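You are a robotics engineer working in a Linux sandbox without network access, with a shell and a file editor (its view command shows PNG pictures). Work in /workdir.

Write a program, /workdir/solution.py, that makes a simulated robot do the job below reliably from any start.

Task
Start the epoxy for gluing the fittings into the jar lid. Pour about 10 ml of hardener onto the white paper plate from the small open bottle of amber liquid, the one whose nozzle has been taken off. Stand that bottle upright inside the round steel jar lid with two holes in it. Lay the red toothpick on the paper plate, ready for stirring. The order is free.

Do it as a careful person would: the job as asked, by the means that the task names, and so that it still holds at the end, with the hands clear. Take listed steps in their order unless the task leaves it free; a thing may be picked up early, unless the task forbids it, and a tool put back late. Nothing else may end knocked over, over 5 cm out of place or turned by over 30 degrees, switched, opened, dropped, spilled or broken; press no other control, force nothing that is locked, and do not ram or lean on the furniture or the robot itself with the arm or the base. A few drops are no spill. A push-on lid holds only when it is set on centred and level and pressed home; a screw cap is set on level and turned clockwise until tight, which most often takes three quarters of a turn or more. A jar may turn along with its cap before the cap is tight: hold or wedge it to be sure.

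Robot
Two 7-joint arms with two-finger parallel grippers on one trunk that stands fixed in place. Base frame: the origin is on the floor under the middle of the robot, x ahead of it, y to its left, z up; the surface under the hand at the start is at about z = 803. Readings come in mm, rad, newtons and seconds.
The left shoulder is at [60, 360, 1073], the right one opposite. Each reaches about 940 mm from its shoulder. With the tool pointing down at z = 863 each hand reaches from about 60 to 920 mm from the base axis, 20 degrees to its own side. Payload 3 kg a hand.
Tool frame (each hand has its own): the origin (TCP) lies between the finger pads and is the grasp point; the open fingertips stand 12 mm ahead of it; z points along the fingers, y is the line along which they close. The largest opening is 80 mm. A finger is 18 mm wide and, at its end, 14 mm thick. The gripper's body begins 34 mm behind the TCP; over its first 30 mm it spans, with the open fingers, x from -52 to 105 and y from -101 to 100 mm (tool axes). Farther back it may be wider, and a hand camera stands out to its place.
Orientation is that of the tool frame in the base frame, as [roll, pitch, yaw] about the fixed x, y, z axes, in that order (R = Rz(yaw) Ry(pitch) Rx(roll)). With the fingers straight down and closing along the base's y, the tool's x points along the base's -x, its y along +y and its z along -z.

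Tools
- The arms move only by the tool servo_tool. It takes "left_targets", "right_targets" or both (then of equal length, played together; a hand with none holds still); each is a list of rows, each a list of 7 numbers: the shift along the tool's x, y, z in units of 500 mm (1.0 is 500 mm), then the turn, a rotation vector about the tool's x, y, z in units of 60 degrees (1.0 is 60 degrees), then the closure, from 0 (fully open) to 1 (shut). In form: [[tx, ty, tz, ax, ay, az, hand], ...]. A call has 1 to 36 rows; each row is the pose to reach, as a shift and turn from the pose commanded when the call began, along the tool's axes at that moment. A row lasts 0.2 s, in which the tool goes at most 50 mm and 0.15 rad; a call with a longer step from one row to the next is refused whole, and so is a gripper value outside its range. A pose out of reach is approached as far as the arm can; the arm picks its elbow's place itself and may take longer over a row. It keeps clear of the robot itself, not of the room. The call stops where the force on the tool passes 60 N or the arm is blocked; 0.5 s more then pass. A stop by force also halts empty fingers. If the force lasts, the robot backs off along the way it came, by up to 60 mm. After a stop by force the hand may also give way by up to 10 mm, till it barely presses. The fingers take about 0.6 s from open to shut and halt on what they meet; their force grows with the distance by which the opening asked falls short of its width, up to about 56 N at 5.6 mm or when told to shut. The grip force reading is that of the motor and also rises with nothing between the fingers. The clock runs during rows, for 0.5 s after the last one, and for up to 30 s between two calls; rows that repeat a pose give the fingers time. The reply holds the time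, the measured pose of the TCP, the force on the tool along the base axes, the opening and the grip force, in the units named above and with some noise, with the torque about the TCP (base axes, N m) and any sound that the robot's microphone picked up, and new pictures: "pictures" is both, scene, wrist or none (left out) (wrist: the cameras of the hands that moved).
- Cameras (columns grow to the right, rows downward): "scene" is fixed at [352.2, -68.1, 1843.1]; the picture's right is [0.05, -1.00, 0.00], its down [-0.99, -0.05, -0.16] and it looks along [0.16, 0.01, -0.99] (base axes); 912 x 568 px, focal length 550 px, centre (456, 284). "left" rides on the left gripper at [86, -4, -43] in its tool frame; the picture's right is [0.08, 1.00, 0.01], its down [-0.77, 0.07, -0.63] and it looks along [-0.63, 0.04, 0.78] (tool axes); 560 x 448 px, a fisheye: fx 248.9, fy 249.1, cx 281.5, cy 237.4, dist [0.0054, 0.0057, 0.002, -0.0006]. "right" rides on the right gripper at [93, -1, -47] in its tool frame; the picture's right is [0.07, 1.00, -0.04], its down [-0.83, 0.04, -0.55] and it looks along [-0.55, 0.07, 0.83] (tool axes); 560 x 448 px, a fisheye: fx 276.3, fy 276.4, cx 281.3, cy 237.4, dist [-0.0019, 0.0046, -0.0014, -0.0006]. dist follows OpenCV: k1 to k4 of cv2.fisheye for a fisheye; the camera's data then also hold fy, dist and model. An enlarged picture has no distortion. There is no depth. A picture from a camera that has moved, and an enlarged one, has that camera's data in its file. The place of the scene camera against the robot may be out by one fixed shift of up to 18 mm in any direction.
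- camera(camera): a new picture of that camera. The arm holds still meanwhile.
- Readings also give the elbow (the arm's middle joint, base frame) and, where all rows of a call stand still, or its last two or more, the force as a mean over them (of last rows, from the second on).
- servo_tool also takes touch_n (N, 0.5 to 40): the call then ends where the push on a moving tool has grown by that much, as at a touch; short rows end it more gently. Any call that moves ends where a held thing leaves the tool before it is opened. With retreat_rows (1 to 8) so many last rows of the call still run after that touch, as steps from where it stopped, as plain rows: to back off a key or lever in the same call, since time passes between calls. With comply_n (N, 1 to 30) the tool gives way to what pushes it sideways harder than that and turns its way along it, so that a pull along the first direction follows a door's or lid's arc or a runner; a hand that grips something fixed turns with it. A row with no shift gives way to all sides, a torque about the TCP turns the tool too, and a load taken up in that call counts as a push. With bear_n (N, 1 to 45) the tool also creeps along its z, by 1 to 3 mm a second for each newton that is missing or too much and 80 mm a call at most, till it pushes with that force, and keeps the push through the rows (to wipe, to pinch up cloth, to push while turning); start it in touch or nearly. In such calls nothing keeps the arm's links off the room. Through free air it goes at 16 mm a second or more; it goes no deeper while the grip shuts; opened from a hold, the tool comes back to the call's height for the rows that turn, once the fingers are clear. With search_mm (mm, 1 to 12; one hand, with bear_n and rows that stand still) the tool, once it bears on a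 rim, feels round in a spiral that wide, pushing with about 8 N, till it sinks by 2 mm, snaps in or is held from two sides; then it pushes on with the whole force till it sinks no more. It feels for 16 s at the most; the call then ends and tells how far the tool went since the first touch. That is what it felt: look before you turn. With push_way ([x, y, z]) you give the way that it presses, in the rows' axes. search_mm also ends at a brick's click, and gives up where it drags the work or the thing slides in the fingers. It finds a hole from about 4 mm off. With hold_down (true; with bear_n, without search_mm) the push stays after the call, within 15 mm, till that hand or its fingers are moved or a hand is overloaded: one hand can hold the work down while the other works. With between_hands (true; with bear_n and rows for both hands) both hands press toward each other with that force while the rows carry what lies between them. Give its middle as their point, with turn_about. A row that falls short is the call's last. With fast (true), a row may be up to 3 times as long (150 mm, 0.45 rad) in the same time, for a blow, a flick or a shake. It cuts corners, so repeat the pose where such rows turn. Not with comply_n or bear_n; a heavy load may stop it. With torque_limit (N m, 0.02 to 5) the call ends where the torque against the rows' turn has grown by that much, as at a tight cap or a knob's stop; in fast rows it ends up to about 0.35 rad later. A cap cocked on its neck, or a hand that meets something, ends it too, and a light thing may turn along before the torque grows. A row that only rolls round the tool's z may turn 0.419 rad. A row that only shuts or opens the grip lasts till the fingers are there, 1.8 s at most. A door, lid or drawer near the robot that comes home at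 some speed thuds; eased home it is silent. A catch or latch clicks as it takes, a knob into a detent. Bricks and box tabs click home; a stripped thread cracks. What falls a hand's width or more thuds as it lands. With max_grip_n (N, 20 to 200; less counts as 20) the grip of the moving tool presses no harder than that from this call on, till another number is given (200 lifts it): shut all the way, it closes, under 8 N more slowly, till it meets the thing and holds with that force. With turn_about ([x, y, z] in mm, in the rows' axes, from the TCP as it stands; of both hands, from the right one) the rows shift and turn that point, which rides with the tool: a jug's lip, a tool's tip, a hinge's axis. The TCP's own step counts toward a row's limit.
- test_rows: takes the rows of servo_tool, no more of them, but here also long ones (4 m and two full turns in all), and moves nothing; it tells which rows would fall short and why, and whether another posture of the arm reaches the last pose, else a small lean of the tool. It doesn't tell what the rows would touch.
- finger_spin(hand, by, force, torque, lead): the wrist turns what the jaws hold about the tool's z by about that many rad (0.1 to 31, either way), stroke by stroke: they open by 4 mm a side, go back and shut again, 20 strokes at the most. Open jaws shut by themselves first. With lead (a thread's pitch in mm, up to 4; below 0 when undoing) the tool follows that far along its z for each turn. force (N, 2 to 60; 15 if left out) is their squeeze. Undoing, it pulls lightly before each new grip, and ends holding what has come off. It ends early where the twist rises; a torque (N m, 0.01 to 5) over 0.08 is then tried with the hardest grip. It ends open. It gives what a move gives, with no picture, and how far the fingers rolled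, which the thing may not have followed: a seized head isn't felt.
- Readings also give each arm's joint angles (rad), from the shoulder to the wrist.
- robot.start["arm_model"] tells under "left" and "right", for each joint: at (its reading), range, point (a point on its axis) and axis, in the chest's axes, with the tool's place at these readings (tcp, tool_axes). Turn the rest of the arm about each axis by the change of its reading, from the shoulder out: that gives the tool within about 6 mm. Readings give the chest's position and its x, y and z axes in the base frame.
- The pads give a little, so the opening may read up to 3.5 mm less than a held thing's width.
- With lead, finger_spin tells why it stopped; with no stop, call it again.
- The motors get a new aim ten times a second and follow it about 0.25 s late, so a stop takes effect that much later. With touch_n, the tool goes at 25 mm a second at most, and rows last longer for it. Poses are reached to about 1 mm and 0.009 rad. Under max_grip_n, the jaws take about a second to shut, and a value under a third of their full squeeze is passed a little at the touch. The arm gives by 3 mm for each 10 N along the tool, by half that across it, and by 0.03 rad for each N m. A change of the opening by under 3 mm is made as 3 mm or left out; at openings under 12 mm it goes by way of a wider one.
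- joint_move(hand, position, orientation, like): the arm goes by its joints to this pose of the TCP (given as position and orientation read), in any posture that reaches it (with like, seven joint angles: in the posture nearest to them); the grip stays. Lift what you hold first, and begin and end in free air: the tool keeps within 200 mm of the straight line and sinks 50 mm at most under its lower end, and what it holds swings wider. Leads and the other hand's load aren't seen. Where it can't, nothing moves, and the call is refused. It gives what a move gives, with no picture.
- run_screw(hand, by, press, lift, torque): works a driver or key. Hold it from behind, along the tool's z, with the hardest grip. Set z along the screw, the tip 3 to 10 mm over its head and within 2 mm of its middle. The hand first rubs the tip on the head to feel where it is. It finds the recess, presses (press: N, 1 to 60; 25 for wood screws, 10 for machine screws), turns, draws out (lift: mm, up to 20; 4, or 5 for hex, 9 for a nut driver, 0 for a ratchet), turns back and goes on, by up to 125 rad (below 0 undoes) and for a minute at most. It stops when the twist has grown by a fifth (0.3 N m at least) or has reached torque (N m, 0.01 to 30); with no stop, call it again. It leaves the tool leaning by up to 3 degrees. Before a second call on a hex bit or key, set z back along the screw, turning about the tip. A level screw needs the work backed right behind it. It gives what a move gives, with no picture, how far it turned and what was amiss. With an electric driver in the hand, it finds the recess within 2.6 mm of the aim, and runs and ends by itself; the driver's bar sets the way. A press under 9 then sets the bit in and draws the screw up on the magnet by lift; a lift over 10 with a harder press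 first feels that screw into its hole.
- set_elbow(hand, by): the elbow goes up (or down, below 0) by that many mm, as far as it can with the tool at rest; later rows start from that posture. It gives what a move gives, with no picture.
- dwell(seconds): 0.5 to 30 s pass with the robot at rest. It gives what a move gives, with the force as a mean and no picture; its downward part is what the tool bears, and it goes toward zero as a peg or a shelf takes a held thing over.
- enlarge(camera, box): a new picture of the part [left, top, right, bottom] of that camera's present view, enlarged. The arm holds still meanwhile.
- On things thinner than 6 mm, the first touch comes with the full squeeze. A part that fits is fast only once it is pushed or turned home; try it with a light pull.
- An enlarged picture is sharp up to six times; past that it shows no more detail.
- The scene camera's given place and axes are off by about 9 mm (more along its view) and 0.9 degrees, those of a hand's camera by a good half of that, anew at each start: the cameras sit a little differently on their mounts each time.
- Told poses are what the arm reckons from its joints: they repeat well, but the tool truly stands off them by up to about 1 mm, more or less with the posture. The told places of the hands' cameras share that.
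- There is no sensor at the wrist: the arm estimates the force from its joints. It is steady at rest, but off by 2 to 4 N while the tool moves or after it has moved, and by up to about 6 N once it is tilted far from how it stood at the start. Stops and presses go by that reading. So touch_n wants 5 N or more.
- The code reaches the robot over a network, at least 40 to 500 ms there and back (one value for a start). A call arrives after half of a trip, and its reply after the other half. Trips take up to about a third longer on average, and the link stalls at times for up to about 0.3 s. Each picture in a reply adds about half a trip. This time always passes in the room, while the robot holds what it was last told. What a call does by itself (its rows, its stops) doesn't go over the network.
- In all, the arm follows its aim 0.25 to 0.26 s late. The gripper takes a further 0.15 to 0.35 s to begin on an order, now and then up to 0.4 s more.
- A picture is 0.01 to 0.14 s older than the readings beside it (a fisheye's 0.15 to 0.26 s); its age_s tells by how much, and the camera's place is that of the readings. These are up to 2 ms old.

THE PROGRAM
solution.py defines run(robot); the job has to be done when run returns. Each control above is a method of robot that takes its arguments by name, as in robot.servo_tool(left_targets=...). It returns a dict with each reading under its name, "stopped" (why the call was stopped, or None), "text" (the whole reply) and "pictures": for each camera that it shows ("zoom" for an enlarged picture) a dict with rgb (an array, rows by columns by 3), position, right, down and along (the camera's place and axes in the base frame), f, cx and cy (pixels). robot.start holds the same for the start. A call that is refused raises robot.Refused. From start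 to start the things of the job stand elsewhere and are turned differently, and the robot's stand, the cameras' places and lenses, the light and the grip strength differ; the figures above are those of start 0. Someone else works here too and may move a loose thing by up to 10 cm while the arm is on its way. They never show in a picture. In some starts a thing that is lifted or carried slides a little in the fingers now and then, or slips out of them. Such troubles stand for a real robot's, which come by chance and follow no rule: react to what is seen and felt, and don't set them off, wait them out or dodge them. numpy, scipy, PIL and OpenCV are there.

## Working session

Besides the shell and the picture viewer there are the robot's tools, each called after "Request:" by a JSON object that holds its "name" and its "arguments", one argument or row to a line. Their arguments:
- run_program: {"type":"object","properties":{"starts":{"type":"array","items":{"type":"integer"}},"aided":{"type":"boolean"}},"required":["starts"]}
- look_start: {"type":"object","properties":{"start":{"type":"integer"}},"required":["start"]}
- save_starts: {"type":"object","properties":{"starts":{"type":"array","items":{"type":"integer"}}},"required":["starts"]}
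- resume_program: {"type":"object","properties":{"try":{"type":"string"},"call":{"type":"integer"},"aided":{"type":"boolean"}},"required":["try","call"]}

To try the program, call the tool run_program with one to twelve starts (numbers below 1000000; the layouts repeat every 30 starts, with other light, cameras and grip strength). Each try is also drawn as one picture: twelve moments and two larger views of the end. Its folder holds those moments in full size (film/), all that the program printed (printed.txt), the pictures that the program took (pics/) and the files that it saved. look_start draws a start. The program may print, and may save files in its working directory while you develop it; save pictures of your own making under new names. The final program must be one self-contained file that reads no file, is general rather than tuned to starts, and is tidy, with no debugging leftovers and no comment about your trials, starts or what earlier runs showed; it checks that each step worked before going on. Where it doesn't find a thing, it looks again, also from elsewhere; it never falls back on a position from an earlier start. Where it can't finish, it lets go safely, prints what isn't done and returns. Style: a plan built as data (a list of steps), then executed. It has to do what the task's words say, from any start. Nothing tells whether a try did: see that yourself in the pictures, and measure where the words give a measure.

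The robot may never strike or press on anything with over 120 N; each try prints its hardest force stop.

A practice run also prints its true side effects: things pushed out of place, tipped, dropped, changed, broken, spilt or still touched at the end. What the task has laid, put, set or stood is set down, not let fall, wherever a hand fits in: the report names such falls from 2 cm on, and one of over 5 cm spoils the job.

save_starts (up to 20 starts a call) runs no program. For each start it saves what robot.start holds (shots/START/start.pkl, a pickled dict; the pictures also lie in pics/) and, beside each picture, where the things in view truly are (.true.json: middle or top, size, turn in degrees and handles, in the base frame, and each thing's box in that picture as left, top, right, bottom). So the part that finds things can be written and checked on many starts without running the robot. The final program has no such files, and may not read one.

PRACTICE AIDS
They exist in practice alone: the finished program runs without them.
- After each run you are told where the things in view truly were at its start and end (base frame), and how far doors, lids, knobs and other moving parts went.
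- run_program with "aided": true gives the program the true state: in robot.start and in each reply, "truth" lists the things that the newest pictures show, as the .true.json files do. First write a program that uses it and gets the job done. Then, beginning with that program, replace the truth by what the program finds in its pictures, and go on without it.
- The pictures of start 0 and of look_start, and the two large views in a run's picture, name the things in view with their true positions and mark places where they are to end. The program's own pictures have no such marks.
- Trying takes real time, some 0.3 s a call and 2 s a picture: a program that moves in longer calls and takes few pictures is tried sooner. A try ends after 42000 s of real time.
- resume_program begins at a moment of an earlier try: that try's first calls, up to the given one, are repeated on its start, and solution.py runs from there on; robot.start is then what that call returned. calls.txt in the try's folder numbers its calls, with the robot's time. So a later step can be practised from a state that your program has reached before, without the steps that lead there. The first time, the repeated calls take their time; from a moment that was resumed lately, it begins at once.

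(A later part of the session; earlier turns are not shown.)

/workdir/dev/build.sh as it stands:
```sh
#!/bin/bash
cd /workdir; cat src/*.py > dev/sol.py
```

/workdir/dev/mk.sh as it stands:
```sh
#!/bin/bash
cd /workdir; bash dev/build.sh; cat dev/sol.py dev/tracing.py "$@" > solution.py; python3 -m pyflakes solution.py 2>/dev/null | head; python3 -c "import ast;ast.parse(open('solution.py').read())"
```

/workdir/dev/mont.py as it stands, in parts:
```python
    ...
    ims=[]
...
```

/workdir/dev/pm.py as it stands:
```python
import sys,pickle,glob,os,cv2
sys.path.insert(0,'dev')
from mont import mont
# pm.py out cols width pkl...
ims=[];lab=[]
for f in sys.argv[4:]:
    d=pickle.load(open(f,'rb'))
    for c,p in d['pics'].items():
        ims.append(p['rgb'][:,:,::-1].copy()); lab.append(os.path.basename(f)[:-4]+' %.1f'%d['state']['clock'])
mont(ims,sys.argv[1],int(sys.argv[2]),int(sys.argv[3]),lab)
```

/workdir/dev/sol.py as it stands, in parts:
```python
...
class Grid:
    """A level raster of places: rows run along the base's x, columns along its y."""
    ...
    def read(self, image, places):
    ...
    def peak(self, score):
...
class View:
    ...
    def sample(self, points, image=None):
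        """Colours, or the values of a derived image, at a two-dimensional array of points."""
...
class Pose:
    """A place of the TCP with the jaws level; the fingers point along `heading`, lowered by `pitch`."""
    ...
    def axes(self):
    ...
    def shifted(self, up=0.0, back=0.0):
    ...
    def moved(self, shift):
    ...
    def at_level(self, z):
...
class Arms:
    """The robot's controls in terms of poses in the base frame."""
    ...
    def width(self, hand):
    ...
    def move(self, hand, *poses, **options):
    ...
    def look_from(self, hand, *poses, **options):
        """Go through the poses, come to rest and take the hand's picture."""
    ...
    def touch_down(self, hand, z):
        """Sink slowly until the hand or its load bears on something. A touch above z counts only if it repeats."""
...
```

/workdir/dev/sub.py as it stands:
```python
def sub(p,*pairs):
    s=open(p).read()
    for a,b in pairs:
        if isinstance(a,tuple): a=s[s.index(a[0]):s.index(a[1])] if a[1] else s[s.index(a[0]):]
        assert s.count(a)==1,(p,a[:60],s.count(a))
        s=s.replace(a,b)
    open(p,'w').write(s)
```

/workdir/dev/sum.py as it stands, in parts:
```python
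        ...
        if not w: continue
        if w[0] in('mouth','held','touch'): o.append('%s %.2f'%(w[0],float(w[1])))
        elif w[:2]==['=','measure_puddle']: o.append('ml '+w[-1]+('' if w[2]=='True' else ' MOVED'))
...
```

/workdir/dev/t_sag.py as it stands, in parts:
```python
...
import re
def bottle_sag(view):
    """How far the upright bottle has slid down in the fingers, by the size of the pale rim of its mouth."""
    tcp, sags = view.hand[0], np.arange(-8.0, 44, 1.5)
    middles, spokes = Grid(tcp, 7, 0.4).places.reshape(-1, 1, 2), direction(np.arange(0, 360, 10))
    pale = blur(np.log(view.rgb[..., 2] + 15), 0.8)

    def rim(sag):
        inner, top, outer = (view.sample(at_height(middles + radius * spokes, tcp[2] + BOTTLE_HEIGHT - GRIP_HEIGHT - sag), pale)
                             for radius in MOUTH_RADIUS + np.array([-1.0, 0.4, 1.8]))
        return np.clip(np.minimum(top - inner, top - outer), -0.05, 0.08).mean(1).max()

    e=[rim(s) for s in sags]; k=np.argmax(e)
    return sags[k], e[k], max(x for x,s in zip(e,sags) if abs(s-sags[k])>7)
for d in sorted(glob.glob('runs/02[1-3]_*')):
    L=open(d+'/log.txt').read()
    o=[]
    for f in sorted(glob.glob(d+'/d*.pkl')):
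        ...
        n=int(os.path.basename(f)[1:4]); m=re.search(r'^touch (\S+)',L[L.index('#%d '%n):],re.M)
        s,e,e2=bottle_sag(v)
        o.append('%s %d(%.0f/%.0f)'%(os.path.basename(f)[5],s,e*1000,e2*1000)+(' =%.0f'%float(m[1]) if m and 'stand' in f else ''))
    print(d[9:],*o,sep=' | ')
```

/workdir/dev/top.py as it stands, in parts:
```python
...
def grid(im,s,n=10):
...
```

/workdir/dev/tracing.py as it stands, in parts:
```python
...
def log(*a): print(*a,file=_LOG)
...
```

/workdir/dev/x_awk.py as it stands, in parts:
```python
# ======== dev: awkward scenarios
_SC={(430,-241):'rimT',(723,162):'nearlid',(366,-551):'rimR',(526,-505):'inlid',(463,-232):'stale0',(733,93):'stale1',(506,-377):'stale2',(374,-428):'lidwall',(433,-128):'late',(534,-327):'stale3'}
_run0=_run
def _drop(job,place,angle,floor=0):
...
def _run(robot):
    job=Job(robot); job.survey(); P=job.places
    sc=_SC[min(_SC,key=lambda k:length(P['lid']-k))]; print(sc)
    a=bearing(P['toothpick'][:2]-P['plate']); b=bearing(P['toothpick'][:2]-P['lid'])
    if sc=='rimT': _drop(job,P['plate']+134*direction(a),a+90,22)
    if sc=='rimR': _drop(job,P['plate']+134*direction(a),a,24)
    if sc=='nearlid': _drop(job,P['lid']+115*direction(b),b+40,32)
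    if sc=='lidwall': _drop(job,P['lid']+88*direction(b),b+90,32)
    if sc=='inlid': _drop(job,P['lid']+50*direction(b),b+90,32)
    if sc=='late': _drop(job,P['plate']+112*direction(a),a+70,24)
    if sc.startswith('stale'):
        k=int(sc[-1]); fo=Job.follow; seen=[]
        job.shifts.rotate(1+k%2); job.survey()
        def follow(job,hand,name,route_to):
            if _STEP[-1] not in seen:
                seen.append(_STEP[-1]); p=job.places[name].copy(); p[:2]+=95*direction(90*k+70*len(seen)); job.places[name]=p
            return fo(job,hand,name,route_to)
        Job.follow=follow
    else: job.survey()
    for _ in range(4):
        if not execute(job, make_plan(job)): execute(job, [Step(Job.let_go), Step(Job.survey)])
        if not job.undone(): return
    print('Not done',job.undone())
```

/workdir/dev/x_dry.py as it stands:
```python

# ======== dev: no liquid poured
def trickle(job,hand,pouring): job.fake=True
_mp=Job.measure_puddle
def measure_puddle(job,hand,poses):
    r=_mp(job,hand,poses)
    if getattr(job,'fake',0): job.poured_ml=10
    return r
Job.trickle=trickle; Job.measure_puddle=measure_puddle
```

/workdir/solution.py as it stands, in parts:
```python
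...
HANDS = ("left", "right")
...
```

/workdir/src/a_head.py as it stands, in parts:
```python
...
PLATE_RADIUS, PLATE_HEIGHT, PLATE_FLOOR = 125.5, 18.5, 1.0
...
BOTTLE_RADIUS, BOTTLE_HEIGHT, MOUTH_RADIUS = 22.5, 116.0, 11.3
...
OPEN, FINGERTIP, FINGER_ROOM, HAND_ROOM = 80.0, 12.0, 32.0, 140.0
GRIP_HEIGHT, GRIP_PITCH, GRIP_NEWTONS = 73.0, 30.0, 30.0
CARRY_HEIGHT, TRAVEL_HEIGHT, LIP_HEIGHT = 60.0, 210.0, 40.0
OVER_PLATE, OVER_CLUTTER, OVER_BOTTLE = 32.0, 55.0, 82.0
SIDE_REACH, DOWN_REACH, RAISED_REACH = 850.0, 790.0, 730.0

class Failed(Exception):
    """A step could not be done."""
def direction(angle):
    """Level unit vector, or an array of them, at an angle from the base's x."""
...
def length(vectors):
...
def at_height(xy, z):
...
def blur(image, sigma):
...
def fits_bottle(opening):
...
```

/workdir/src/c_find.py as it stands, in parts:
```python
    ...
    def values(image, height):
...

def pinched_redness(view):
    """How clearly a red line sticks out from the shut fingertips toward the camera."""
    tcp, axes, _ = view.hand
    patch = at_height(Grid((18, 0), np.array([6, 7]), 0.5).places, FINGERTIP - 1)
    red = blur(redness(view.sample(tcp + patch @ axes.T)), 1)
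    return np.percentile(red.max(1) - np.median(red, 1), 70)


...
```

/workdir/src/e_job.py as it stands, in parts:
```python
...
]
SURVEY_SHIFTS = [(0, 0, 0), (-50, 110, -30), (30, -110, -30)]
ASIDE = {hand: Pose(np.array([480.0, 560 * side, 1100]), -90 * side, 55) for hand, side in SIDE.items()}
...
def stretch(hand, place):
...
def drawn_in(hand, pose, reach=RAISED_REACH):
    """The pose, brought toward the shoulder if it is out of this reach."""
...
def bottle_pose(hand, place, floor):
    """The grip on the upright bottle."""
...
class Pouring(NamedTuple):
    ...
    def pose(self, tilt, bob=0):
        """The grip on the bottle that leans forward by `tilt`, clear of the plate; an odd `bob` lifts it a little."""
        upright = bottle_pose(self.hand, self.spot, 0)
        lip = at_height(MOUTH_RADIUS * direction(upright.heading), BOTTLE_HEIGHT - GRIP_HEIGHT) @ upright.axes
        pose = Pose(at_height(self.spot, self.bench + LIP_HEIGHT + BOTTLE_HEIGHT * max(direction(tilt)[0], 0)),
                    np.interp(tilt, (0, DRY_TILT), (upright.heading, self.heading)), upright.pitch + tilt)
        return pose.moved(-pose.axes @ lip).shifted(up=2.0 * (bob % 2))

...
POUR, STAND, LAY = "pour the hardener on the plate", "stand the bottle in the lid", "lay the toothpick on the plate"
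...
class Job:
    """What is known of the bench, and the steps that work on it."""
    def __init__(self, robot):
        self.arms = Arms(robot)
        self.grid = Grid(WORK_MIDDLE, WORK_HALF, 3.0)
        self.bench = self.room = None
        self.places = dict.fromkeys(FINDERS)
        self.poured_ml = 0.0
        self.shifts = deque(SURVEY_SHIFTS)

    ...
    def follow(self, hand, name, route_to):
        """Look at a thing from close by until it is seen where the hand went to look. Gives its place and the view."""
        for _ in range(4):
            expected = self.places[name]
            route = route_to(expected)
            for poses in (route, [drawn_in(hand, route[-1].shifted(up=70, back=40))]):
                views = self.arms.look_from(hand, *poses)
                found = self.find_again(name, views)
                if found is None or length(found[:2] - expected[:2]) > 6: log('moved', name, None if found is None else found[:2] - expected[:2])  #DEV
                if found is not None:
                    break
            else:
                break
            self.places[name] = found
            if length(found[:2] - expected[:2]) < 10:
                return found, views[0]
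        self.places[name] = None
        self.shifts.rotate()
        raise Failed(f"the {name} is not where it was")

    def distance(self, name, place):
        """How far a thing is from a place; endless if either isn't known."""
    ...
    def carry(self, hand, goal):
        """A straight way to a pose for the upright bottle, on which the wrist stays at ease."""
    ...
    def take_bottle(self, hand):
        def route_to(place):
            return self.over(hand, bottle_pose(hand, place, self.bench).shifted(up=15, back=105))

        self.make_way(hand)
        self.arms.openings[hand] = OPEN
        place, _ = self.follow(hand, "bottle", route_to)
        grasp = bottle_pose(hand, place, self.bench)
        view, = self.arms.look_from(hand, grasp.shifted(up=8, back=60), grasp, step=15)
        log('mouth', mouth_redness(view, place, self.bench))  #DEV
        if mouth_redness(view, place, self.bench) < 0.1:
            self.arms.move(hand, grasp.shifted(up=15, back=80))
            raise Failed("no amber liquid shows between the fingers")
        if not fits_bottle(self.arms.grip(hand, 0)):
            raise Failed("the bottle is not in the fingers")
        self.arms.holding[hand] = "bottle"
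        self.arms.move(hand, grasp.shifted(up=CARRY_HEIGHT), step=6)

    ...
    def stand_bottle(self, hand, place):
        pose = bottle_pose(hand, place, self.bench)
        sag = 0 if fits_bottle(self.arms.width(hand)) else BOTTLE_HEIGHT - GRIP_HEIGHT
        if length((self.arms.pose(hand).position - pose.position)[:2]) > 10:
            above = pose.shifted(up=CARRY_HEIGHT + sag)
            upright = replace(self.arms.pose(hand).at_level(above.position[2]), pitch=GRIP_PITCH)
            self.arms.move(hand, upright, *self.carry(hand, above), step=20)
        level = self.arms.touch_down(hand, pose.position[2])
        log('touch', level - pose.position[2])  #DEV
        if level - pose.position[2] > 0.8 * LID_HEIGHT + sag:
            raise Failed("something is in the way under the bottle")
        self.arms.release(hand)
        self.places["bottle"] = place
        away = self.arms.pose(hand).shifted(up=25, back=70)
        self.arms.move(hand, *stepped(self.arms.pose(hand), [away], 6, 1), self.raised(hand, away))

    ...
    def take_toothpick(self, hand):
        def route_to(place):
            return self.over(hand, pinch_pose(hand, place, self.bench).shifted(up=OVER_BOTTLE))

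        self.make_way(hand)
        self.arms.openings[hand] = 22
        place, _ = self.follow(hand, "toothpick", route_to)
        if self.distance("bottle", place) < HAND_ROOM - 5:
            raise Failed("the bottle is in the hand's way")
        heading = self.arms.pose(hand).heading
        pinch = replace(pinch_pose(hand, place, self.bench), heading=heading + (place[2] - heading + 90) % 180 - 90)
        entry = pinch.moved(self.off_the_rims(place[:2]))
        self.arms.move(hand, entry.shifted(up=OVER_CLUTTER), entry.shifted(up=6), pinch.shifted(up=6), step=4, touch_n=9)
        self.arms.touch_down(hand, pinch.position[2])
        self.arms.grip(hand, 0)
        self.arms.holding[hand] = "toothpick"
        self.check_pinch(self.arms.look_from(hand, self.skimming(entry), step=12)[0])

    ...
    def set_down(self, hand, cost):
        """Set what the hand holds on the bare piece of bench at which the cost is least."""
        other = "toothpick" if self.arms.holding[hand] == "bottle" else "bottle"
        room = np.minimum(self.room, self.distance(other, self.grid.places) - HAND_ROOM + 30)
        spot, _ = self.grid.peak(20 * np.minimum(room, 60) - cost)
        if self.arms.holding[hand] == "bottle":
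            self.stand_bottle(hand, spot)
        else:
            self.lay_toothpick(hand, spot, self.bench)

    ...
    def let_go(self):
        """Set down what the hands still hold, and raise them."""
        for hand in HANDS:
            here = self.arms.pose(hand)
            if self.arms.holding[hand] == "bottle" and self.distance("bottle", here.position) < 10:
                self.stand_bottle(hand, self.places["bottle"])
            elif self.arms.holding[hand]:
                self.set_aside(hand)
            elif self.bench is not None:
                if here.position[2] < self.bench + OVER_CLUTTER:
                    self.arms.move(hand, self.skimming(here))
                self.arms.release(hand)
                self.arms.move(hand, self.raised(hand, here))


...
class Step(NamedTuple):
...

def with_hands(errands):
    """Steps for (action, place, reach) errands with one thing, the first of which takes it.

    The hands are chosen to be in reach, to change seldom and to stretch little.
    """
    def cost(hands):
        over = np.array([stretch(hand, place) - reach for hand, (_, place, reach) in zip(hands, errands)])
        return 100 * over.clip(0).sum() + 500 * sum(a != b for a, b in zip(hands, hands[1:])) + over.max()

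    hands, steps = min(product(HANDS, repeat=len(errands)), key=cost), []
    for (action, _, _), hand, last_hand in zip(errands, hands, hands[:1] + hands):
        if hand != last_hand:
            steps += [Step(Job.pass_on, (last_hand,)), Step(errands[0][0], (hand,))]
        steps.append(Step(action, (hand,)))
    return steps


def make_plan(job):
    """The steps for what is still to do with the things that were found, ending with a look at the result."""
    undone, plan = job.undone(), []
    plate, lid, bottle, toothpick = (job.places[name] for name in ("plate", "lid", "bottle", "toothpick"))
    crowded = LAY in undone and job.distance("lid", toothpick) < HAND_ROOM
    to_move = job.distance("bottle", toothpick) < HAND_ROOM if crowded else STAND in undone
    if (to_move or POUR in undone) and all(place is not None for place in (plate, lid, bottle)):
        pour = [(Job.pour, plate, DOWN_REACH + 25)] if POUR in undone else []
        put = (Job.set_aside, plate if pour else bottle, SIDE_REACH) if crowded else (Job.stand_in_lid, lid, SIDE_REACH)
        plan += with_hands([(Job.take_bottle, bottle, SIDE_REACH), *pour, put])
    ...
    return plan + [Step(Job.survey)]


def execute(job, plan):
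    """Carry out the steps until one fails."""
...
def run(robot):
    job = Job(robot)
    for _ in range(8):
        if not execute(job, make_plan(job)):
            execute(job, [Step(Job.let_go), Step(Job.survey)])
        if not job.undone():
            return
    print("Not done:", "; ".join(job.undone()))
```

```bash
cd /workdir && python3 - <<'E'
import sys; sys.path.insert(0,'dev')
from sub import sub
sub('src/a_head.py',
("GRIP_HEIGHT, GRIP_PITCH, GRIP_NEWTONS = 73.0, 30.0, 30.0","GRIP_HEIGHT, GRIP_PITCH, GRIP_NEWTONS, MOST_SAG = 73.0, 30.0, 30.0, 14.0"),
("SIDE_REACH, DOWN_REACH, RAISED_REACH = 850.0, 790.0, 730.0","SIDE_REACH, DOWN_REACH, RAISED_REACH, CRAMPED_REACH = 850.0, 790.0, 730.0, 380.0"))
sub('src/c_find.py',
("def pinched_redness(view):",'''def bottle_sag(view):
    """How far the upright bottle has slid down in the fingers, by the size of the pale rim of its mouth."""
    tcp = view.hand[0]
    middles, spokes = Grid(tcp, 8, 0.5).places.reshape(-1, 1, 2), direction(np.arange(0, 360, 12))
    pale = blur(np.log(view.rgb[..., 2] + 15), 0.8)

    def rim_sharpness(sag):
        z = tcp[2] + BOTTLE_HEIGHT - GRIP_HEIGHT - sag
        inner, rim, outer = (view.sample(at_height(middles + (MOUTH_RADIUS + offset) * spokes, z), pale)
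                             for offset in (-1.9, -0.5, 0.9))
        return np.clip(rim - np.maximum(inner, outer), -0.05, 0.08).mean(1).max()

    return max(range(-4, 46, 2), key=rim_sharpness)


def pinched_redness(view):'''))
sub('src/e_job.py',
("(30, -110, -30)]","(-50, -90, -30)]"),
('''        pose = Pose(at_height(self.spot, self.bench + LIP_HEIGHT + BOTTLE_HEIGHT * max(direction(tilt)[0], 0)),
''','''        height = np.interp(direction(tilt)[0], (0, 1), (LIP_HEIGHT, CARRY_HEIGHT + BOTTLE_HEIGHT))
        pose = Pose(at_height(self.spot, self.bench + height),
'''),
("        self.poured_ml = 0.0\n","        self.poured_ml = self.sag = 0.0\n"),
(("        self.arms.move(hand, grasp.shifted(up=CARRY_HEIGHT), step=6)","        level = self.arms.touch_down(hand, pose.position[2])"),
'''        self.check_hold(self.arms.look_from(hand, grasp.shifted(up=CARRY_HEIGHT), step=12)[0])

    def check_hold(self, view):
        self.sag = bottle_sag(view)
        log('sag', self.sag)  #DEV
        if self.sag > MOST_SAG or not fits_bottle(self.arms.width(view.camera)):
            raise Failed("the bottle has slid too far in the fingers")

    def carry_to(self, hand, name, short):
        """Carry the upright bottle to a little short of a thing, from where the hand's camera sees all of it."""
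        def route_to(place):
            return self.carry(hand, bottle_pose(hand, place, self.bench + CARRY_HEIGHT).shifted(back=short))

        place, view = self.follow(hand, name, route_to)
        self.check_hold(view)
        return place

    def stand_bottle(self, hand, place):
        pose = bottle_pose(hand, place, self.bench)
        sag = self.sag if fits_bottle(self.arms.width(hand)) else BOTTLE_HEIGHT - GRIP_HEIGHT
        if length((self.arms.pose(hand).position - pose.position)[:2]) > 10:
            above = pose.shifted(up=CARRY_HEIGHT + sag)
            upright = replace(self.arms.pose(hand).at_level(above.position[2]), pitch=GRIP_PITCH)
            self.arms.move(hand, upright, *self.carry(hand, above), step=20)
'''),
('''        self.arms.touch_down(hand, pinch.position[2])
''','''        if self.arms.touch_down(hand, pinch.position[2]) > pinch.position[2] + PLATE_HEIGHT:
            raise Failed("something is in the way under the fingers")
'''),
('''        spot, _ = self.grid.peak(20 * np.minimum(room, 60) - cost)
''','''        spot, _ = self.grid.peak(20 * np.minimum(room, 60) - cost)
        self.room = np.minimum(self.room, length(self.grid.places - spot))
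'''),
(("    def cost(hands):","    hands, steps = min("),'''    def cost(hands):
        stretches = np.array([stretch(hand, place) for hand, (_, place, _) in zip(hands, errands)])
        over = stretches - [reach for _, _, reach in errands]
        changes = sum(hand != last_hand for hand, last_hand in zip(hands[1:], hands))
        return 100 * over.clip(0).sum() + 500 * changes + 5 * (CRAMPED_REACH - stretches).clip(0).sum() + over.max()

'''),
("    The hands are chosen to be in reach, to change seldom and to stretch little.","    The hands are chosen to be in reach, to change seldom, and to be neither cramped nor stretched far."),
(("def make_plan(job):","    to_move = "),'''def make_plan(job, rounds_left):
    """The steps for what is still to do with the things that were found, ending with a look at the result.

    While the toothpick lies so near the lid that the bottle in it would be in the hand's way, the bottle waits aside.
    """
    if any(job.arms.holding.values()):
        return RECOVERY
    undone, plan = job.undone(), []
    plate, lid, bottle, toothpick = (job.places[name] for name in ("plate", "lid", "bottle", "toothpick"))
    crowded = LAY in undone and job.distance("lid", toothpick) < HAND_ROOM and rounds_left > 1
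'''),
("def with_hands(errands):","RECOVERY = [Step(Job.let_go), Step(Job.survey)]\n\n\ndef with_hands(errands):"),
('''    for _ in range(8):
        if not execute(job, make_plan(job)):
            execute(job, [Step(Job.let_go), Step(Job.survey)])
''','''    for rounds_left in reversed(range(9)):
        if not execute(job, make_plan(job, rounds_left)):
            execute(job, RECOVERY)
'''))
sub('dev/x_awk.py',("make_plan(job)","make_plan(job,3-_)"))
sub('dev/sum.py',("'touch')","'touch','sag')"))
s=open('dev/t_sag.py').read(); a=s.index('def bottle_sag'); b=s.index('for d in sorted')
s=s[:a]+s[b:]; s=s.replace("s,e,e2=bottle_sag(v)","s=bottle_sag(v)").replace("%d(%.0f/%.0f)'%(os.path.basename(f)[5],s,e*1000,e2*1000)","%d'%(os.path.basename(f)[5],s)").replace("print(d[9:],*o,sep=' | ')","print(d[14:],*o,sep='|',end='   ')")
open('dev/t_sag.py','w').write(s)
E
bash dev/build.sh; time python3 dev/t_sag.py
```

```text
101|t -2|p 0|s 0 =2   104|t 0|p 2|s 2 =3   105|t 0|p 2|s 2 =3   106|t 0|p 0|s 0 =2   107|t 0|p 0|s 0 =2   108|t 0|p 2|s 0 =2   109|t 0|p 2|s 4 =8   110|t 0|p 0|s 0 =2   111|t 2|p 2|s 4 =5   112|t -2|p 0|s 0 =2   113|t 2|p 2|s 2 =2   114|t 0|t 0|p 2|s 2 =3   115|t 0|p 2|s 0 =2   116|t 0|p 2|s 2 =3   117|t -2|p 0|s 0 =2   118|t 0|t 0|p 0|s 0 =2   119|t 0|p 2|s 2 =3   120|t 0|p 2|s 0 =2   121|t 2|p 2|s 2 =3   122|t 2|p 2|s 2 =3   123|t 0|p 2|s 2 =2   126   0|t 0|p 2|s 0 =2   11   12|t -2|p 2|p 0|s -2 =0|s 0 =0|t -2|s -2 =1   19|t -2|p 0|p 0|s 0 =3|s 0 =3   21|t 0|p 2   24|t 8|p 0|s 2 =2   25|t 2|p 4|p 2|s 2 =1|s 2 =1|t 0|s 0 =2   3|t 0|p -4|t 0|s 2 =2   6|t 0|p 24|s 22 =26|t 0|s 0 =2   9|t 0|t 0|t -2|t -2|p -2|s -2 =3|t -4   
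real	0m20.761s
user	0m20.844s
sys	0m0.100s
```

```bash
cd /workdir && python3 - <<'E'
import sys; sys.path.insert(0,'dev')
from sub import sub
sub('src/e_job.py',('''        if self.arms.touch_down(hand, pinch.position[2]) > pinch.position[2] + PLATE_HEIGHT:
            raise Failed("something is in the way under the fingers")
''','''        self.arms.touch_down(hand, pinch.position[2])
'''))
E
python3 dev/sum.py 023 | grep -E 'start(12|25|19)' | cut -c1-900; python3 dev/pm.py /tmp/m1.png 3 480 runs/023_start12/*stand_in*.pkl runs/023_start25/*stand_in*.pkl
```

```text
023_start12 | S | S | moved bottle [ 91. -32.] | mouth 0.29 | moved plate [61.7 75.7] | ml 0.00 | ml 0.00 | moved lid None | moved lid None | stand_in_lid FAILED Failed('the lid is not where it was') | touch 0.18 | S | mouth 0.27 | touch 1.08 | moved toothpick [-93.3 -15.9] | held 0.88 | moved plate [-15.7 -90.3] | held 0.90 | S
023_start19 | S | S | moved bottle [33.5 89. ] | mouth 0.29 | moved plate [-70.7  58.3] | ml 0.00 | ml 0.00 | moved lid [-82.  -47.5] | touch 3.20 | moved toothpick [ 16.1 -92.9] | held 0.71 | lay_on_plate FAILED Failed('the toothpick left the fingers') | S | survey FAILED Failed('the left hand fell short of its aim') | moved toothpick None | moved toothpick None | take_toothpick FAILED Failed('the toothpick is not where it was') | S
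023_start25 | S | S | moved bottle [-87.   31.5] | mouth 0.29 | moved plate [-58.  -72.9] | ml 0.00 | ml 0.00 | moved lid None | moved lid None | stand_in_lid FAILED Failed('the lid is not where it was') | touch 0.64 | S | mouth 0.30 | touch 2.44 | moved toothpick [93.2 17. ] | held 0.79 | moved plate [15.3 88.3] | held 0.78 | S | survey FAILED Failed('the left hand fell short of its aim') | S
```

View /tmp/m1.png

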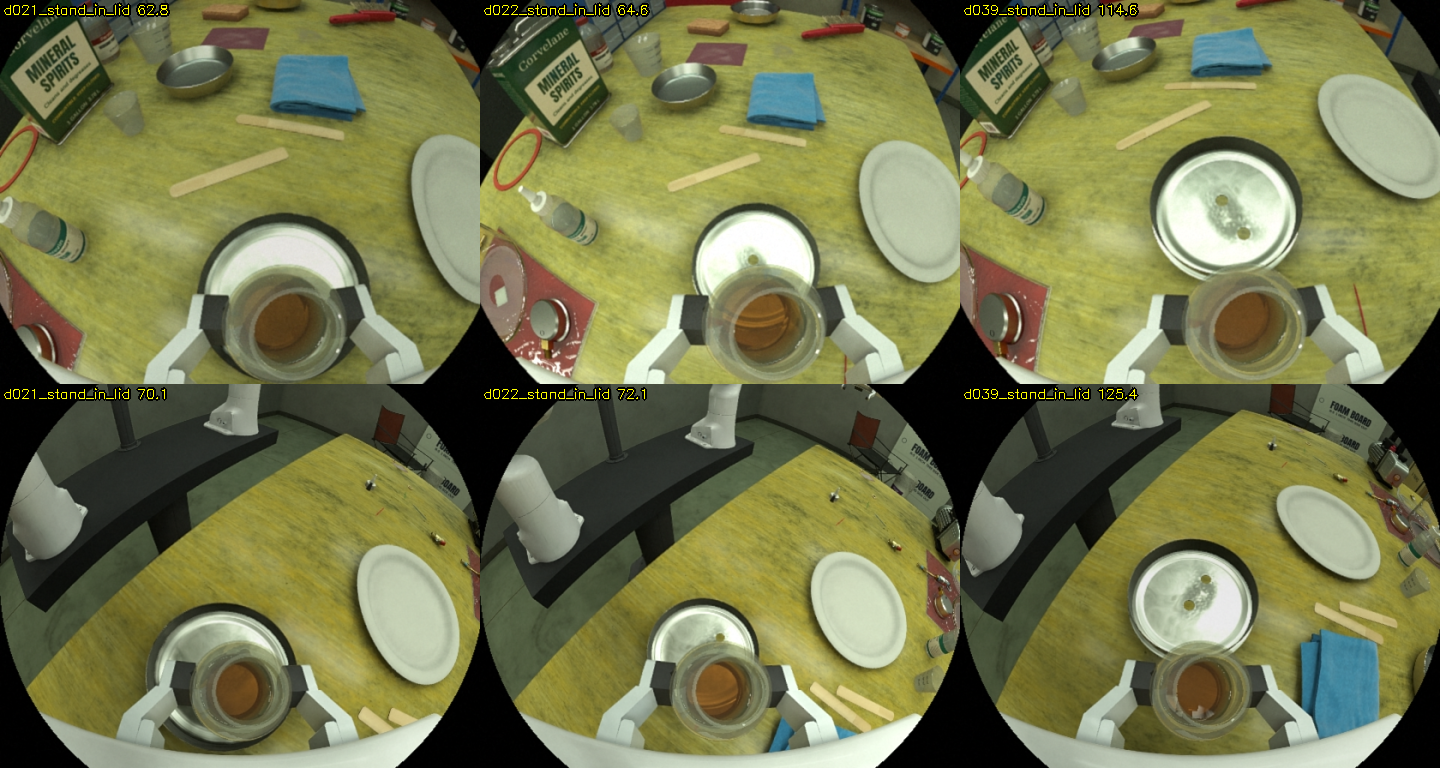

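```bash
cd /workdir && python3 - <<'E'
import sys; sys.path.insert(0,'dev')
from sub import sub
sub('src/e_job.py',('''            for poses in (route, [drawn_in(hand, route[-1].shifted(up=70, back=40))]):
''','''            farther_off = drawn_in(hand, route[-1].moved(-90 * route[-1].axes[:, 2]).shifted(back=30))
            for poses in (route, [farther_off]):
'''))
sub('dev/x_awk.py',("(534,-327):'stale3'}","(534,-327):'stale3',(742,118):'crampB',(792,79):'crampT',(420,-304):'sag22',(528,-255):'sag12'}"),
("    if sc.startswith('stale'):","""    if sc=='crampB': job.take_bottle('left'); job.stand_bottle('left',np.array([335.,380]))
    if sc=='crampT': _drop(job,np.array([375.,270]),40,1)
    if sc.startswith('sag'):
        g=Arms.grip; once=[]
        def grip(arms,hand,opening):
            if opening==0 and not once:
                once.append(1); arms.move(hand,arms.pose(hand).shifted(up=int(sc[3:])))
            return g(arms,hand,opening)
        Arms.grip=grip
    if sc.startswith('stale'):"""))
E
bash dev/mk.sh dev/x_dry.py dev/x_awk.py
```

```text
(no output)
```

Request:
{"name": "run_program", "arguments": {
  "starts": [27,8,26,20,12,25,11,6],
  "aided": true
}}

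```text
start 27: the program ran to its end; ended at 165 s after 50 calls; force stops 0; side effects: none; picture: runs/024_start27/film.png
truly, at the start (base frame, mm): 
truly, at the end (base frame, mm): 
truly, parts that move: red valve lever turns from 90 (shut) to 0 (open) degrees: 24 at the start, 24 to 24 on the way, 24 at the end
crampB

start 8: the program crashed; ended at 24 s after 6 calls; force stops 0; side effects: none; picture: runs/024_start8/film.png
truly, at the start (base frame, mm): epoxy hardener bottle middle [567.0, 176.0, 861.0], turned 170.0 degrees; paper plate middle [601.0, -297.0, 813.0], turned -86.0 degrees; steel jar lid middle [794.0, 83.0, 818.0], turned -83.0 degrees; red toothpick middle [476.0, 130.0, 804.0], turned -116.0 degrees; hardener tip cap middle [569.0, 317.0, 814.0], turned -84.0 degrees; hardener nozzle middle [567.0, 338.0, 824.0], turned -84.0 degrees; blue toothpick middle [691.0, 358.0, 804.0], turned -87.0 degrees; blue shop towel middle [835.0, -249.0, 814.0], its own corners [[767.0, -196.0, 806.0], [764.0, -207.0, 811.0], [750.0, -219.0, 812.0], [768.0, -196.0, 821.0]], 29% lying open; brass ball valve middle [796.0, 332.0, 811.0], turned -84.0 degrees; red valve lever middle [809.0, 320.0, 815.0], turned to 24.0 degrees (shut 90.0, open 0.0); green toothpick middle [727.0, 410.0, 804.0], turned -110.0 degrees; hand brush middle [818.0, -531.0, 821.0], turned -66.0 degrees; resin tip cap middle [976.0, 129.0, 942.0], turned -69.0 degrees; resin nozzle middle [976.0, 129.0, 928.0], turned -69.0 degrees
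truly, at the end (base frame, mm): epoxy hardener bottle middle [567.0, 176.0, 861.0], turned 170.0 degrees; paper plate middle [601.0, -297.0, 813.0], turned -86.0 degrees; steel jar lid middle [794.0, 83.0, 818.0], turned -83.0 degrees; red toothpick middle [476.0, 130.0, 804.0], turned -116.0 degrees; hardener tip cap middle [569.0, 317.0, 814.0], turned -84.0 degrees; hardener nozzle middle [567.0, 338.0, 824.0], turned -84.0 degrees; blue toothpick middle [691.0, 358.0, 804.0], turned -87.0 degrees; green toothpick middle [727.0, 410.0, 804.0], turned -110.0 degrees; brass ball valve middle [796.0, 332.0, 811.0], turned -84.0 degrees; red valve lever middle [809.0, 320.0, 815.0], turned to 24.0 degrees (shut 90.0, open 0.0); hand brush middle [818.0, -531.0, 821.0], turned -66.0 degrees
truly, parts that move: red valve lever turns from 90 (shut) to 0 (open) degrees: 24 at the start, 24 to 24 on the way, 24 at the end
crampT
Traceback (most recent call last):
  File "solution.py", line 1158, in run
    def run(robot): _run(_Spy(robot))
                    ~~~~^^^^^^^^^^^^^
  File "solution.py", line 1187, in _run
    if sc=='crampT': _drop(job,np.array([375.,270]),40,1)
                     ~~~~~^^^^^^^^^^^^^^^^^^^^^^^^^^^^^^^
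  File "solution.py", line 1174, in _drop
    job.take_toothpick(hand); job.arms.move(hand,*job.over(hand,pinch_pose(hand,np.append(place,angle),job.bench).shifted(up=85)))
    ~~~~~~~~~~~~~~~~~~^^^^^^
  File "solution.py", line 1149, in g
    try: r=f(job,*a,**k)
           ~^^^^^^^^^^^^
  File "solution.py", line 968, in take_toothpick
    raise Failed("the bottle is in the hand's way")
<run_path>.Failed: the bottle is in the hand's way

start 26: the program ran to its end; ended at 187 s after 56 calls; force stops 0; side effects: none; picture: runs/024_start26/film.png
truly, at the start (base frame, mm): 
truly, at the end (base frame, mm): 
truly, parts that move: red valve lever turns from 90 (shut) to 0 (open) degrees: 24 at the start, 24 to 24 on the way, 24 at the end
sag22
take_bottle failed: the bottle has slid too far in the fingers

start 20: the program ran to its end; ended at 128 s after 41 calls; force stops 0; side effects: none; picture: runs/024_start20/film.png
truly, at the start (base frame, mm): 
truly, at the end (base frame, mm): 
truly, parts that move: red valve lever turns from 90 (shut) to 0 (open) degrees: 24 at the start, 24 to 24 on the way, 24 at the end
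sag12

start 12: the program ran to its end; ended at 135 s after 45 calls; force stops 0; side effects: none; picture: runs/024_start12/film.png
truly, at the start (base frame, mm): 
truly, at the end (base frame, mm): 
truly, parts that move: red valve lever turns from 90 (shut) to 0 (open) degrees: 24 at the start, 24 to 24 on the way, 24 at the end
stale1

start 25: the program ran to its end; ended at 155 s after 45 calls; force stops 0; side effects: none; picture: runs/024_start25/film.png
truly, at the start (base frame, mm): epoxy hardener bottle middle [473.0, -22.0, 848.0], turned 50.0 degrees; paper plate middle [738.0, -81.0, 800.0], turned -86.0 degrees; steel jar lid middle [534.0, -327.0, 805.0], turned 80.0 degrees; red toothpick middle [624.0, 141.0, 791.0], turned 76.0 degrees; hardener tip cap middle [577.0, 218.0, 801.0], turned -92.0 degrees; hardener nozzle middle [578.0, 239.0, 811.0], turned -92.0 degrees; brass ball valve middle [803.0, 202.0, 798.0], turned -92.0 degrees; red valve lever middle [815.0, 188.0, 803.0], turned to 24.0 degrees (shut 90.0, open 0.0); green toothpick middle [694.0, 343.0, 791.0], turned -93.0 degrees; blue toothpick middle [750.0, 297.0, 791.0], turned -32.0 degrees; blue shop towel middle [761.0, -379.0, 802.0], its own corners [[701.0, -317.0, 793.0], [697.0, -328.0, 798.0], [681.0, -338.0, 800.0], [702.0, -317.0, 808.0]], 29% lying open; wooden mixing stick middle [777.0, -281.0, 791.0], turned -6.0 degrees
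truly, at the end (base frame, mm): 
truly, parts that move: red valve lever turns from 90 (shut) to 0 (open) degrees: 24 at the start, 24 to 24 on the way, 24 at the end
stale3

start 11: the program ran to its end; ended at 139 s after 45 calls; force stops 0; side effects: none; picture: runs/024_start11/film.png
truly, at the start (base frame, mm): epoxy hardener bottle middle [447.0, 2.0, 849.0], turned -62.0 degrees; paper plate middle [723.0, 23.0, 801.0], turned -104.0 degrees; steel jar lid middle [463.0, -232.0, 806.0], turned -109.0 degrees; red toothpick middle [634.0, 191.0, 792.0], turned 78.0 degrees; blue shop towel middle [722.0, -288.0, 802.0], its own corners [[662.0, -227.0, 794.0], [658.0, -238.0, 799.0], [642.0, -248.0, 801.0], [663.0, -227.0, 809.0]], 29% lying open; wooden mixing stick middle [769.0, -185.0, 792.0], turned -3.0 degrees; hardener tip cap middle [531.0, 307.0, 802.0], turned -91.0 degrees; hardener nozzle middle [532.0, 328.0, 812.0], turned -91.0 degrees; wooden mixing stick middle [821.0, -162.0, 792.0], turned -14.0 degrees; blue toothpick middle [613.0, 356.0, 792.0], turned -118.0 degrees; steel solvent dish middle [881.0, -304.0, 807.0], turned -42.0 degrees; green toothpick middle [639.0, 378.0, 792.0], turned -51.0 degrees; small mixing cup middle [880.0, -126.0, 817.0], turned -81.0 degrees; hand brush middle [645.0, -564.0, 809.0], turned -42.0 degrees; brass ball valve middle [758.0, 293.0, 799.0], turned -91.0 degrees; red valve lever middle [770.0, 280.0, 804.0], turned to 24.0 degrees (shut 90.0, open 0.0)
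truly, at the end (base frame, mm): 
truly, parts that move: red valve lever turns from 90 (shut) to 0 (open) degrees: 24 at the start, 24 to 24 on the way, 24 at the end
stale0

start 6: the program ran to its end; ended at 212 s after 66 calls; force stops 0; side effects: none; picture: runs/024_start6/film.png
truly, at the start (base frame, mm): 
truly, at the end (base frame, mm): 
truly, parts that move: red valve lever turns from 90 (shut) to 0 (open) degrees: 24 at the start, 24 to 24 on the way, 24 at the end
rimR
take_toothpick failed: the toothpick is not in the fingers
```

```bash
cd /workdir && python3 dev/sum.py 024 | cut -c1-700; grep -B8 -A1 'FAILED' runs/024_start6/log.txt | sed 's/q\[[^]]*\]//' | cut -c1-150; grep '= survey' runs/024_start6/log.txt | cut -c30-200; ls runs/024_start6/*toothp*
```

```text
024_start6 | S | held 0.85 | S | mouth 0.28 | sag 0.00 | sag 2.00 | ml 0.00 | ml 0.00 | sag 0.00 | touch 3.20 | moved toothpick None | held 0.01 | take_toothpick FAILED Failed('the toothpick is not in the fingers') | S | held 0.76 | held 0.83 | S
024_start8 | S | take_toothpick FAILED Failed("the bottle is in the hand's way")
024_start11 | S | S | moved bottle [-32.5 -88. ] | mouth 0.32 | sag 0.00 | moved plate [ 72.8 -58.4] | sag 0.00 | ml 0.00 | ml 0.00 | moved lid None | moved lid [82.2 46.2] | sag 0.00 | touch 2.58 | moved toothpick [-15.  93.] | held 0.84 | moved plate [-92.7  14.2] | held 0.84 | S
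024_start12 | S | S | moved bottle [ 90.5 -32.5] | mouth 0.29 | sag -2.00 | moved plate [61.5 75. ] | sag 0.00 | ml 0.00 | ml 0.00 | moved lid None | moved lid [-33.3  63.3] | sag -2.00 | touch 1.14 | moved toothpick [-94.2 -15.9] | held 0.91 | moved plate [-16.6 -94.3] | held 0.89 | S
024_start20 | S | S | mouth 0.27 | sag 12.00 | sag 12.00 | ml 0.00 | ml 0.00 | sag 12.00 | touch 13.94 | held 0.90 | held 0.99 | S
024_start25 | S | S | moved bottle [-87.   31.5] | mouth 0.29 | sag 0.00 | moved plate [-58.5 -73.6] | sag 2.00 | ml 0.00 | ml 0.00 | moved lid None | moved lid [ 47.8 -82.2] | sag 2.00 | touch 2.64 | moved toothpick [93.1 16.5] | held 0.76 | moved plate [13.3 90. ] | held 0.80 | S
024_start26 | S | S | mouth 0.30 | sag 22.00 | take_bottle FAILED Failed('the bottle has slid too far in the fingers') | touch 22.99 | S | mouth 0.31 | sag 2.00 | sag 2.00 | ml 0.00 | ml 0.00 | sag 0.00 | touch 3.19 | held 0.61 | held 0.76 | S
024_start27 | S | mouth 0.22 | sag 2.00 | touch 0.05 | S | mouth 0.24 | sag 4.00 | sag 6.00 | ml 0.00 | ml 0.00 | sag 6.00 | touch 3.35 | held 0.71 | held 0.83 | S
moved toothpick None
   #38 servo_tool t=127.1 (154) rx5 [630.1, 29.8, 989.2] F[0.4, 0.6, 0.2] w22.0 g0.0  
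   #39 servo_tool t=135.1 (158) rx36 [631.5, 10.5, 848.3] F[0.3, 2.2, -0.2] w22.0 g0.1  
   #40 servo_tool t=137.6 (160) rx9 [635.5, 4.4, 822.4] F[-0.3, -0.3, -2.1] w22.0 g0.1  
   #41 servo_tool t=140.1 (162) rx17 [636.1, 5.1, 816.5] F[1.3, -0.2, -1.3] w22.0 g0.1  stopped in row 9 (right hand): the force on the tool changed b
   #42 servo_tool t=141.8 (163) rx3 [636.2, 5.1, 816.5] F[1.3, -0.2, -1.2] w1.0 g23.4  
   #43 servo_tool t=143.6 (166) rx6 [630.9, 10.2, 860.6] F[0.2, 0.7, -1.1] w1.0 g24.0  
held 0.0090731885
take_toothpick FAILED Failed('the toothpick is not in the fingers')
let_go
'plate': array([ 717.1, -121. ]), 'lid': array([ 364. , -551.5]), 'bottle': array([440.5, 277. ]), 'toothpick': array([597.7,  90.5,   3.7])} ['pour the hardener on the pl
'plate': array([ 717.2, -121. ]), 'lid': array([ 362.5, -552.5]), 'bottle': array([440., 277.]), 'toothpick': array([638.5,   0.9, 106.2])} ['pour the hardener on the plat
'plate': array([ 717.1, -121.1]), 'lid': array([ 365.6, -548.9]), 'bottle': array([ 364.6, -552. ]), 'toothpick': array([629.8,  11.7, 105.5])} ['lay the toothpick on the 
'plate': array([ 717.2, -120.8]), 'lid': array([ 366.4, -547.4]), 'bottle': array([ 366.1, -551.5]), 'toothpick': array([ 718.5, -123.8,  -87.7])} []
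runs/024_start6/d006_take_toothpick.pkl
runs/024_start6/d010_take_toothpick.pkl
runs/024_start6/d037_take_toothpick.pkl
runs/024_start6/d038_take_toothpick.pkl
runs/024_start6/d043_take_toothpick.pkl
runs/024_start6/d053_take_toothpick.pkl
runs/024_start6/d057_take_toothpick.pkl
```

```bash
cd /workdir && cat dev/x_dump.py dev/x_all0.py dev/x_all1.py; tail -5 runs/020_start100/solution.py
```

```text
# ======== dev calibration: empty the bottle on the bench so that the report tells the volume
def _bob(job,hand,pose,seconds):
    job.arms.move(hand,*[pose.shifted(up=2.0*(i//2%2)) for i in range(int(seconds*5))])
def _run(robot):
    job=Job(robot); job.survey(); A=job.arms
    plan=make_plan(job)
    for a,k in plan:
        if a is Job.pour: hand=k[0]; break
        a(job,*k)
    if not ALL:
        P=job.plan_pouring(hand,job.carry_to(hand,'plate',140))
        job.measure_puddle(hand,P.sweep(0,DRY_TILT)); job.trickle(hand,P); t0=A.readings['clock']
        for w in (0,3,7,20):
            if w: _bob(job,hand,P.pose(DRY_TILT),w)
            job.measure_puddle(hand,[P.pose(DRY_TILT)]); print('t %.1f area %.0f'%(A.readings['clock']-t0,job.poured_ml/PUDDLE_DEPTH*1000),end='; ')
        print(); A.move(hand,*P.sweep(DRY_TILT,20))
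    g=job.grid
    spot,_=g.peak(20*np.minimum(job.room,80)-np.abs(stretch(hand,g.places)-560)-2*np.abs(g.places[...,0]-560))
    A.move(hand,*job.carry(hand,bottle_pose(hand,spot,job.bench+CARRY_HEIGHT)))
    for turn in (100,90,120,75):
        P=Pouring(hand,spot,job.bench+40,inward(hand,spot,turn))
        if A.reaches(hand,*P.sweep(0,118)): break
    A.move(hand,*P.sweep(0,85)); A.move(hand,*P.sweep(85,118),turn=1.5); _bob(job,hand,P.pose(118),25)
    A.look_from(hand,P.pose(118)); A.look_from(hand,*P.sweep(118,50))
ALL=0
ALL=1
        P=Pouring(hand,spot,job.bench+40,inward(hand,spot,turn))
        if A.reaches(hand,*P.sweep(0,118)): break
    A.move(hand,*P.sweep(0,85)); A.move(hand,*P.sweep(85,118),turn=1.5); _bob(job,hand,P.pose(118),25)
    A.look_from(hand,P.pose(118)); A.look_from(hand,*P.sweep(118,50))
ALL=0
```

```bash
cd /workdir && sed -i 's/make_plan(job)/make_plan(job,5)/' dev/x_dump.py && bash dev/mk.sh dev/x_dump.py dev/x_all0.py
```

```text
(no output)
```

Request:
{"name": "run_program", "arguments": {
  "starts": [100,102,103],
  "aided": true
}}

```text
start 100: the program ran to its end; ended at 154 s after 58 calls; force stops 0; side effects: hardener tipped; spilled 59 ml or g; hardener is still touched; something was spilt; picture: runs/025_start100/film.png
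truly, at the start (base frame, mm): epoxy hardener bottle middle [430.0, 137.0, 854.0], turned 95.0 degrees; paper plate middle [723.0, 5.0, 806.0], turned -103.0 degrees; steel jar lid middle [527.0, -379.0, 811.0], turned 76.0 degrees; red toothpick middle [569.0, 17.0, 797.0], turned 60.0 degrees; hardener nozzle middle [586.0, 303.0, 817.0], turned -93.0 degrees; hardener tip cap middle [584.0, 281.0, 807.0], turned -93.0 degrees; blue toothpick middle [739.0, 370.0, 797.0], turned -48.0 degrees; brass ball valve middle [811.0, 260.0, 804.0], turned -93.0 degrees; red valve lever middle [822.0, 247.0, 809.0], turned to 24.0 degrees (shut 90.0, open 0.0); green toothpick middle [735.0, 421.0, 797.0], turned -140.0 degrees; blue shop towel middle [755.0, -319.0, 807.0], its own corners [[696.0, -256.0, 799.0], [692.0, -267.0, 804.0], [676.0, -276.0, 805.0], [697.0, -256.0, 814.0]], 29% lying open; resin tip cap middle [934.0, 49.0, 935.0], turned -68.0 degrees; wooden mixing stick middle [784.0, -161.0, 797.0], turned -3.0 degrees; resin nozzle middle [934.0, 49.0, 921.0], turned -68.0 degrees
truly, at the end (base frame, mm): 
truly, parts that move: red valve lever turns from 90 (shut) to 0 (open) degrees: 24 at the start, 24 to 24 on the way, 24 at the end
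t 1.2 area 2645; t 6.1 area 2662; t 15.0 area 2663; t 38.2 area 2668;

start 102: the program ran to its end; ended at 164 s after 48 calls; force stops 0; side effects: hardener tipped; spilled 67 ml or g; hardener is still touched; something was spilt; picture: runs/025_start102/film.png
truly, at the start (base frame, mm): epoxy hardener bottle middle [427.0, 433.0, 853.0], turned 146.0 degrees; paper plate middle [494.0, -74.0, 805.0], turned -70.0 degrees; steel jar lid middle [733.0, 93.0, 810.0], turned 131.0 degrees; red toothpick middle [572.0, 189.0, 796.0], turned 111.0 degrees; hardener nozzle middle [520.0, 384.0, 816.0], turned -86.0 degrees; hardener tip cap middle [522.0, 361.0, 807.0], turned -86.0 degrees; green toothpick middle [631.0, 450.0, 796.0], turned -49.0 degrees; blue toothpick middle [690.0, 475.0, 796.0], turned -71.0 degrees; brass ball valve middle [749.0, 372.0, 803.0], turned -86.0 degrees
truly, at the end (base frame, mm): epoxy hardener bottle middle [575.0, 345.0, 932.0], turned 153.0 degrees; paper plate middle [494.0, -74.0, 805.0], turned -70.0 degrees; steel jar lid middle [733.0, 93.0, 810.0], turned 131.0 degrees; red toothpick middle [572.0, 189.0, 796.0], turned 111.0 degrees; hardener tip cap middle [522.0, 361.0, 807.0], turned -86.0 degrees; hardener nozzle middle [520.0, 384.0, 816.0], turned -86.0 degrees; brass ball valve middle [749.0, 372.0, 803.0], turned -86.0 degrees; red valve lever middle [762.0, 360.0, 808.0], turned to 24.0 degrees (shut 90.0, open 0.0); air hose coupler middle [857.0, 383.0, 806.0], turned -32.0 degrees; hand brush middle [700.0, -613.0, 813.0], turned -136.0 degrees; vacuum gauge middle [963.0, 308.0, 814.0], turned -152.0 degrees
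truly, parts that move: red valve lever turns from 90 (shut) to 0 (open) degrees: 24 at the start, 24 to 24 on the way, 24 at the end
t 1.6 area 2682; t 7.5 area 2683; t 17.4 area 2700; t 42.4 area 2696;

start 103: the program ran to its end; ended at 162 s after 57 calls; force stops 0; side effects: hardener tipped; spilled 52 ml or g; hardener is still touched; something was spilt; picture: runs/025_start103/film.png
truly, at the start (base frame, mm): 
truly, at the end (base frame, mm): 
truly, parts that move: red valve lever turns from 90 (shut) to 0 (open) degrees: 24 at the start, 24 to 24 on the way, 24 at the end
t 1.3 area 2788; t 6.6 area 2796; t 16.0 area 2793; t 40.0 area 2792;
```

```bash
cd /workdir && python3 - <<'E'
import sys; sys.path.insert(0,'dev')
from sub import sub
sub('src/e_job.py',('''        for hand in HANDS:
            here = self.arms.pose(hand)
''','''        for hand in sorted(HANDS, key=lambda hand: self.arms.holding[hand] is None):
            here = self.arms.pose(hand)
'''),
('''        if not job.undone():
            return
''','''        if not job.undone():
            print(f"Done, with about {job.poured_ml:.1f} ml of hardener on the plate.")
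            return
'''))
E
cat > dev/final.sh <<'E'
#!/bin/bash
cd /workdir; python3 - <<'P'
import glob,re
s=''.join(open(f).read().rstrip('\n')+'\n\n\n' for f in sorted(glob.glob('src/*.py')))
s='\n'.join(l for l in s.split('\n') if not('#DEV' in l or 'DBG' in l))
s=re.sub(r'\n{4,}','\n\n\n',s).rstrip('\n')+'\n'
open('solution.py','w').write(s); compile(s,'s','exec')
print(len(s.split('\n')),'lines; long:',[(i+1,len(l)) for i,l in enumerate(s.split('\n')) if len(l)>120])
names=set(re.findall(r'\b[A-Z][A-Z_]{2,}\b|(?<=def )\w+',s))
print('used once:',[n for n in names if len(re.findall(r'\b'+n+r'\b',s))<2])
P
python3 -m pyflakes solution.py; grep -n "\blog(" solution.py | grep -v np.log
E
bash dev/final.sh; awk 'length>120{print FILENAME": "$0}' solution.py
```

```text
1107 lines; long: [(197, 121), (345, 122), (826, 123), (935, 125), (960, 121)]
used once: ['INTER_LINEAR', 'MORPH_OPEN', 'TCP', 'TM_CCOEFF_NORMED', 'MORPH_BLACKHAT', 'BORDER_REPLICATE']
solution.py:     spread = np.concatenate([[15, 15, 20, 1, 1, 1] if name == "scene" else [4, 4, 8, 0.5, 0.5, 0.5] for name in cameras])
solution.py:                          for points in round_bottle(view, grid.places, floor, (-55, -20, 20, 55), BOTTLE_RADIUS, height)])
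solution.py:         height = max(np.interp(self.distance("plate", pose.position) - PLATE_RADIUS, (10, 50), (OVER_PLATE, OVER_CLUTTER)),
solution.py:             record.append((self.arms.readings["clock"], growing_ml(view, self.places["plate"], self.bench, pouring.heading)))
solution.py:         self.arms.move(hand, entry.shifted(up=OVER_CLUTTER), entry.shifted(up=6), pinch.shifted(up=6), step=4, touch_n=9)
python3.13: No module named pyflakes
```

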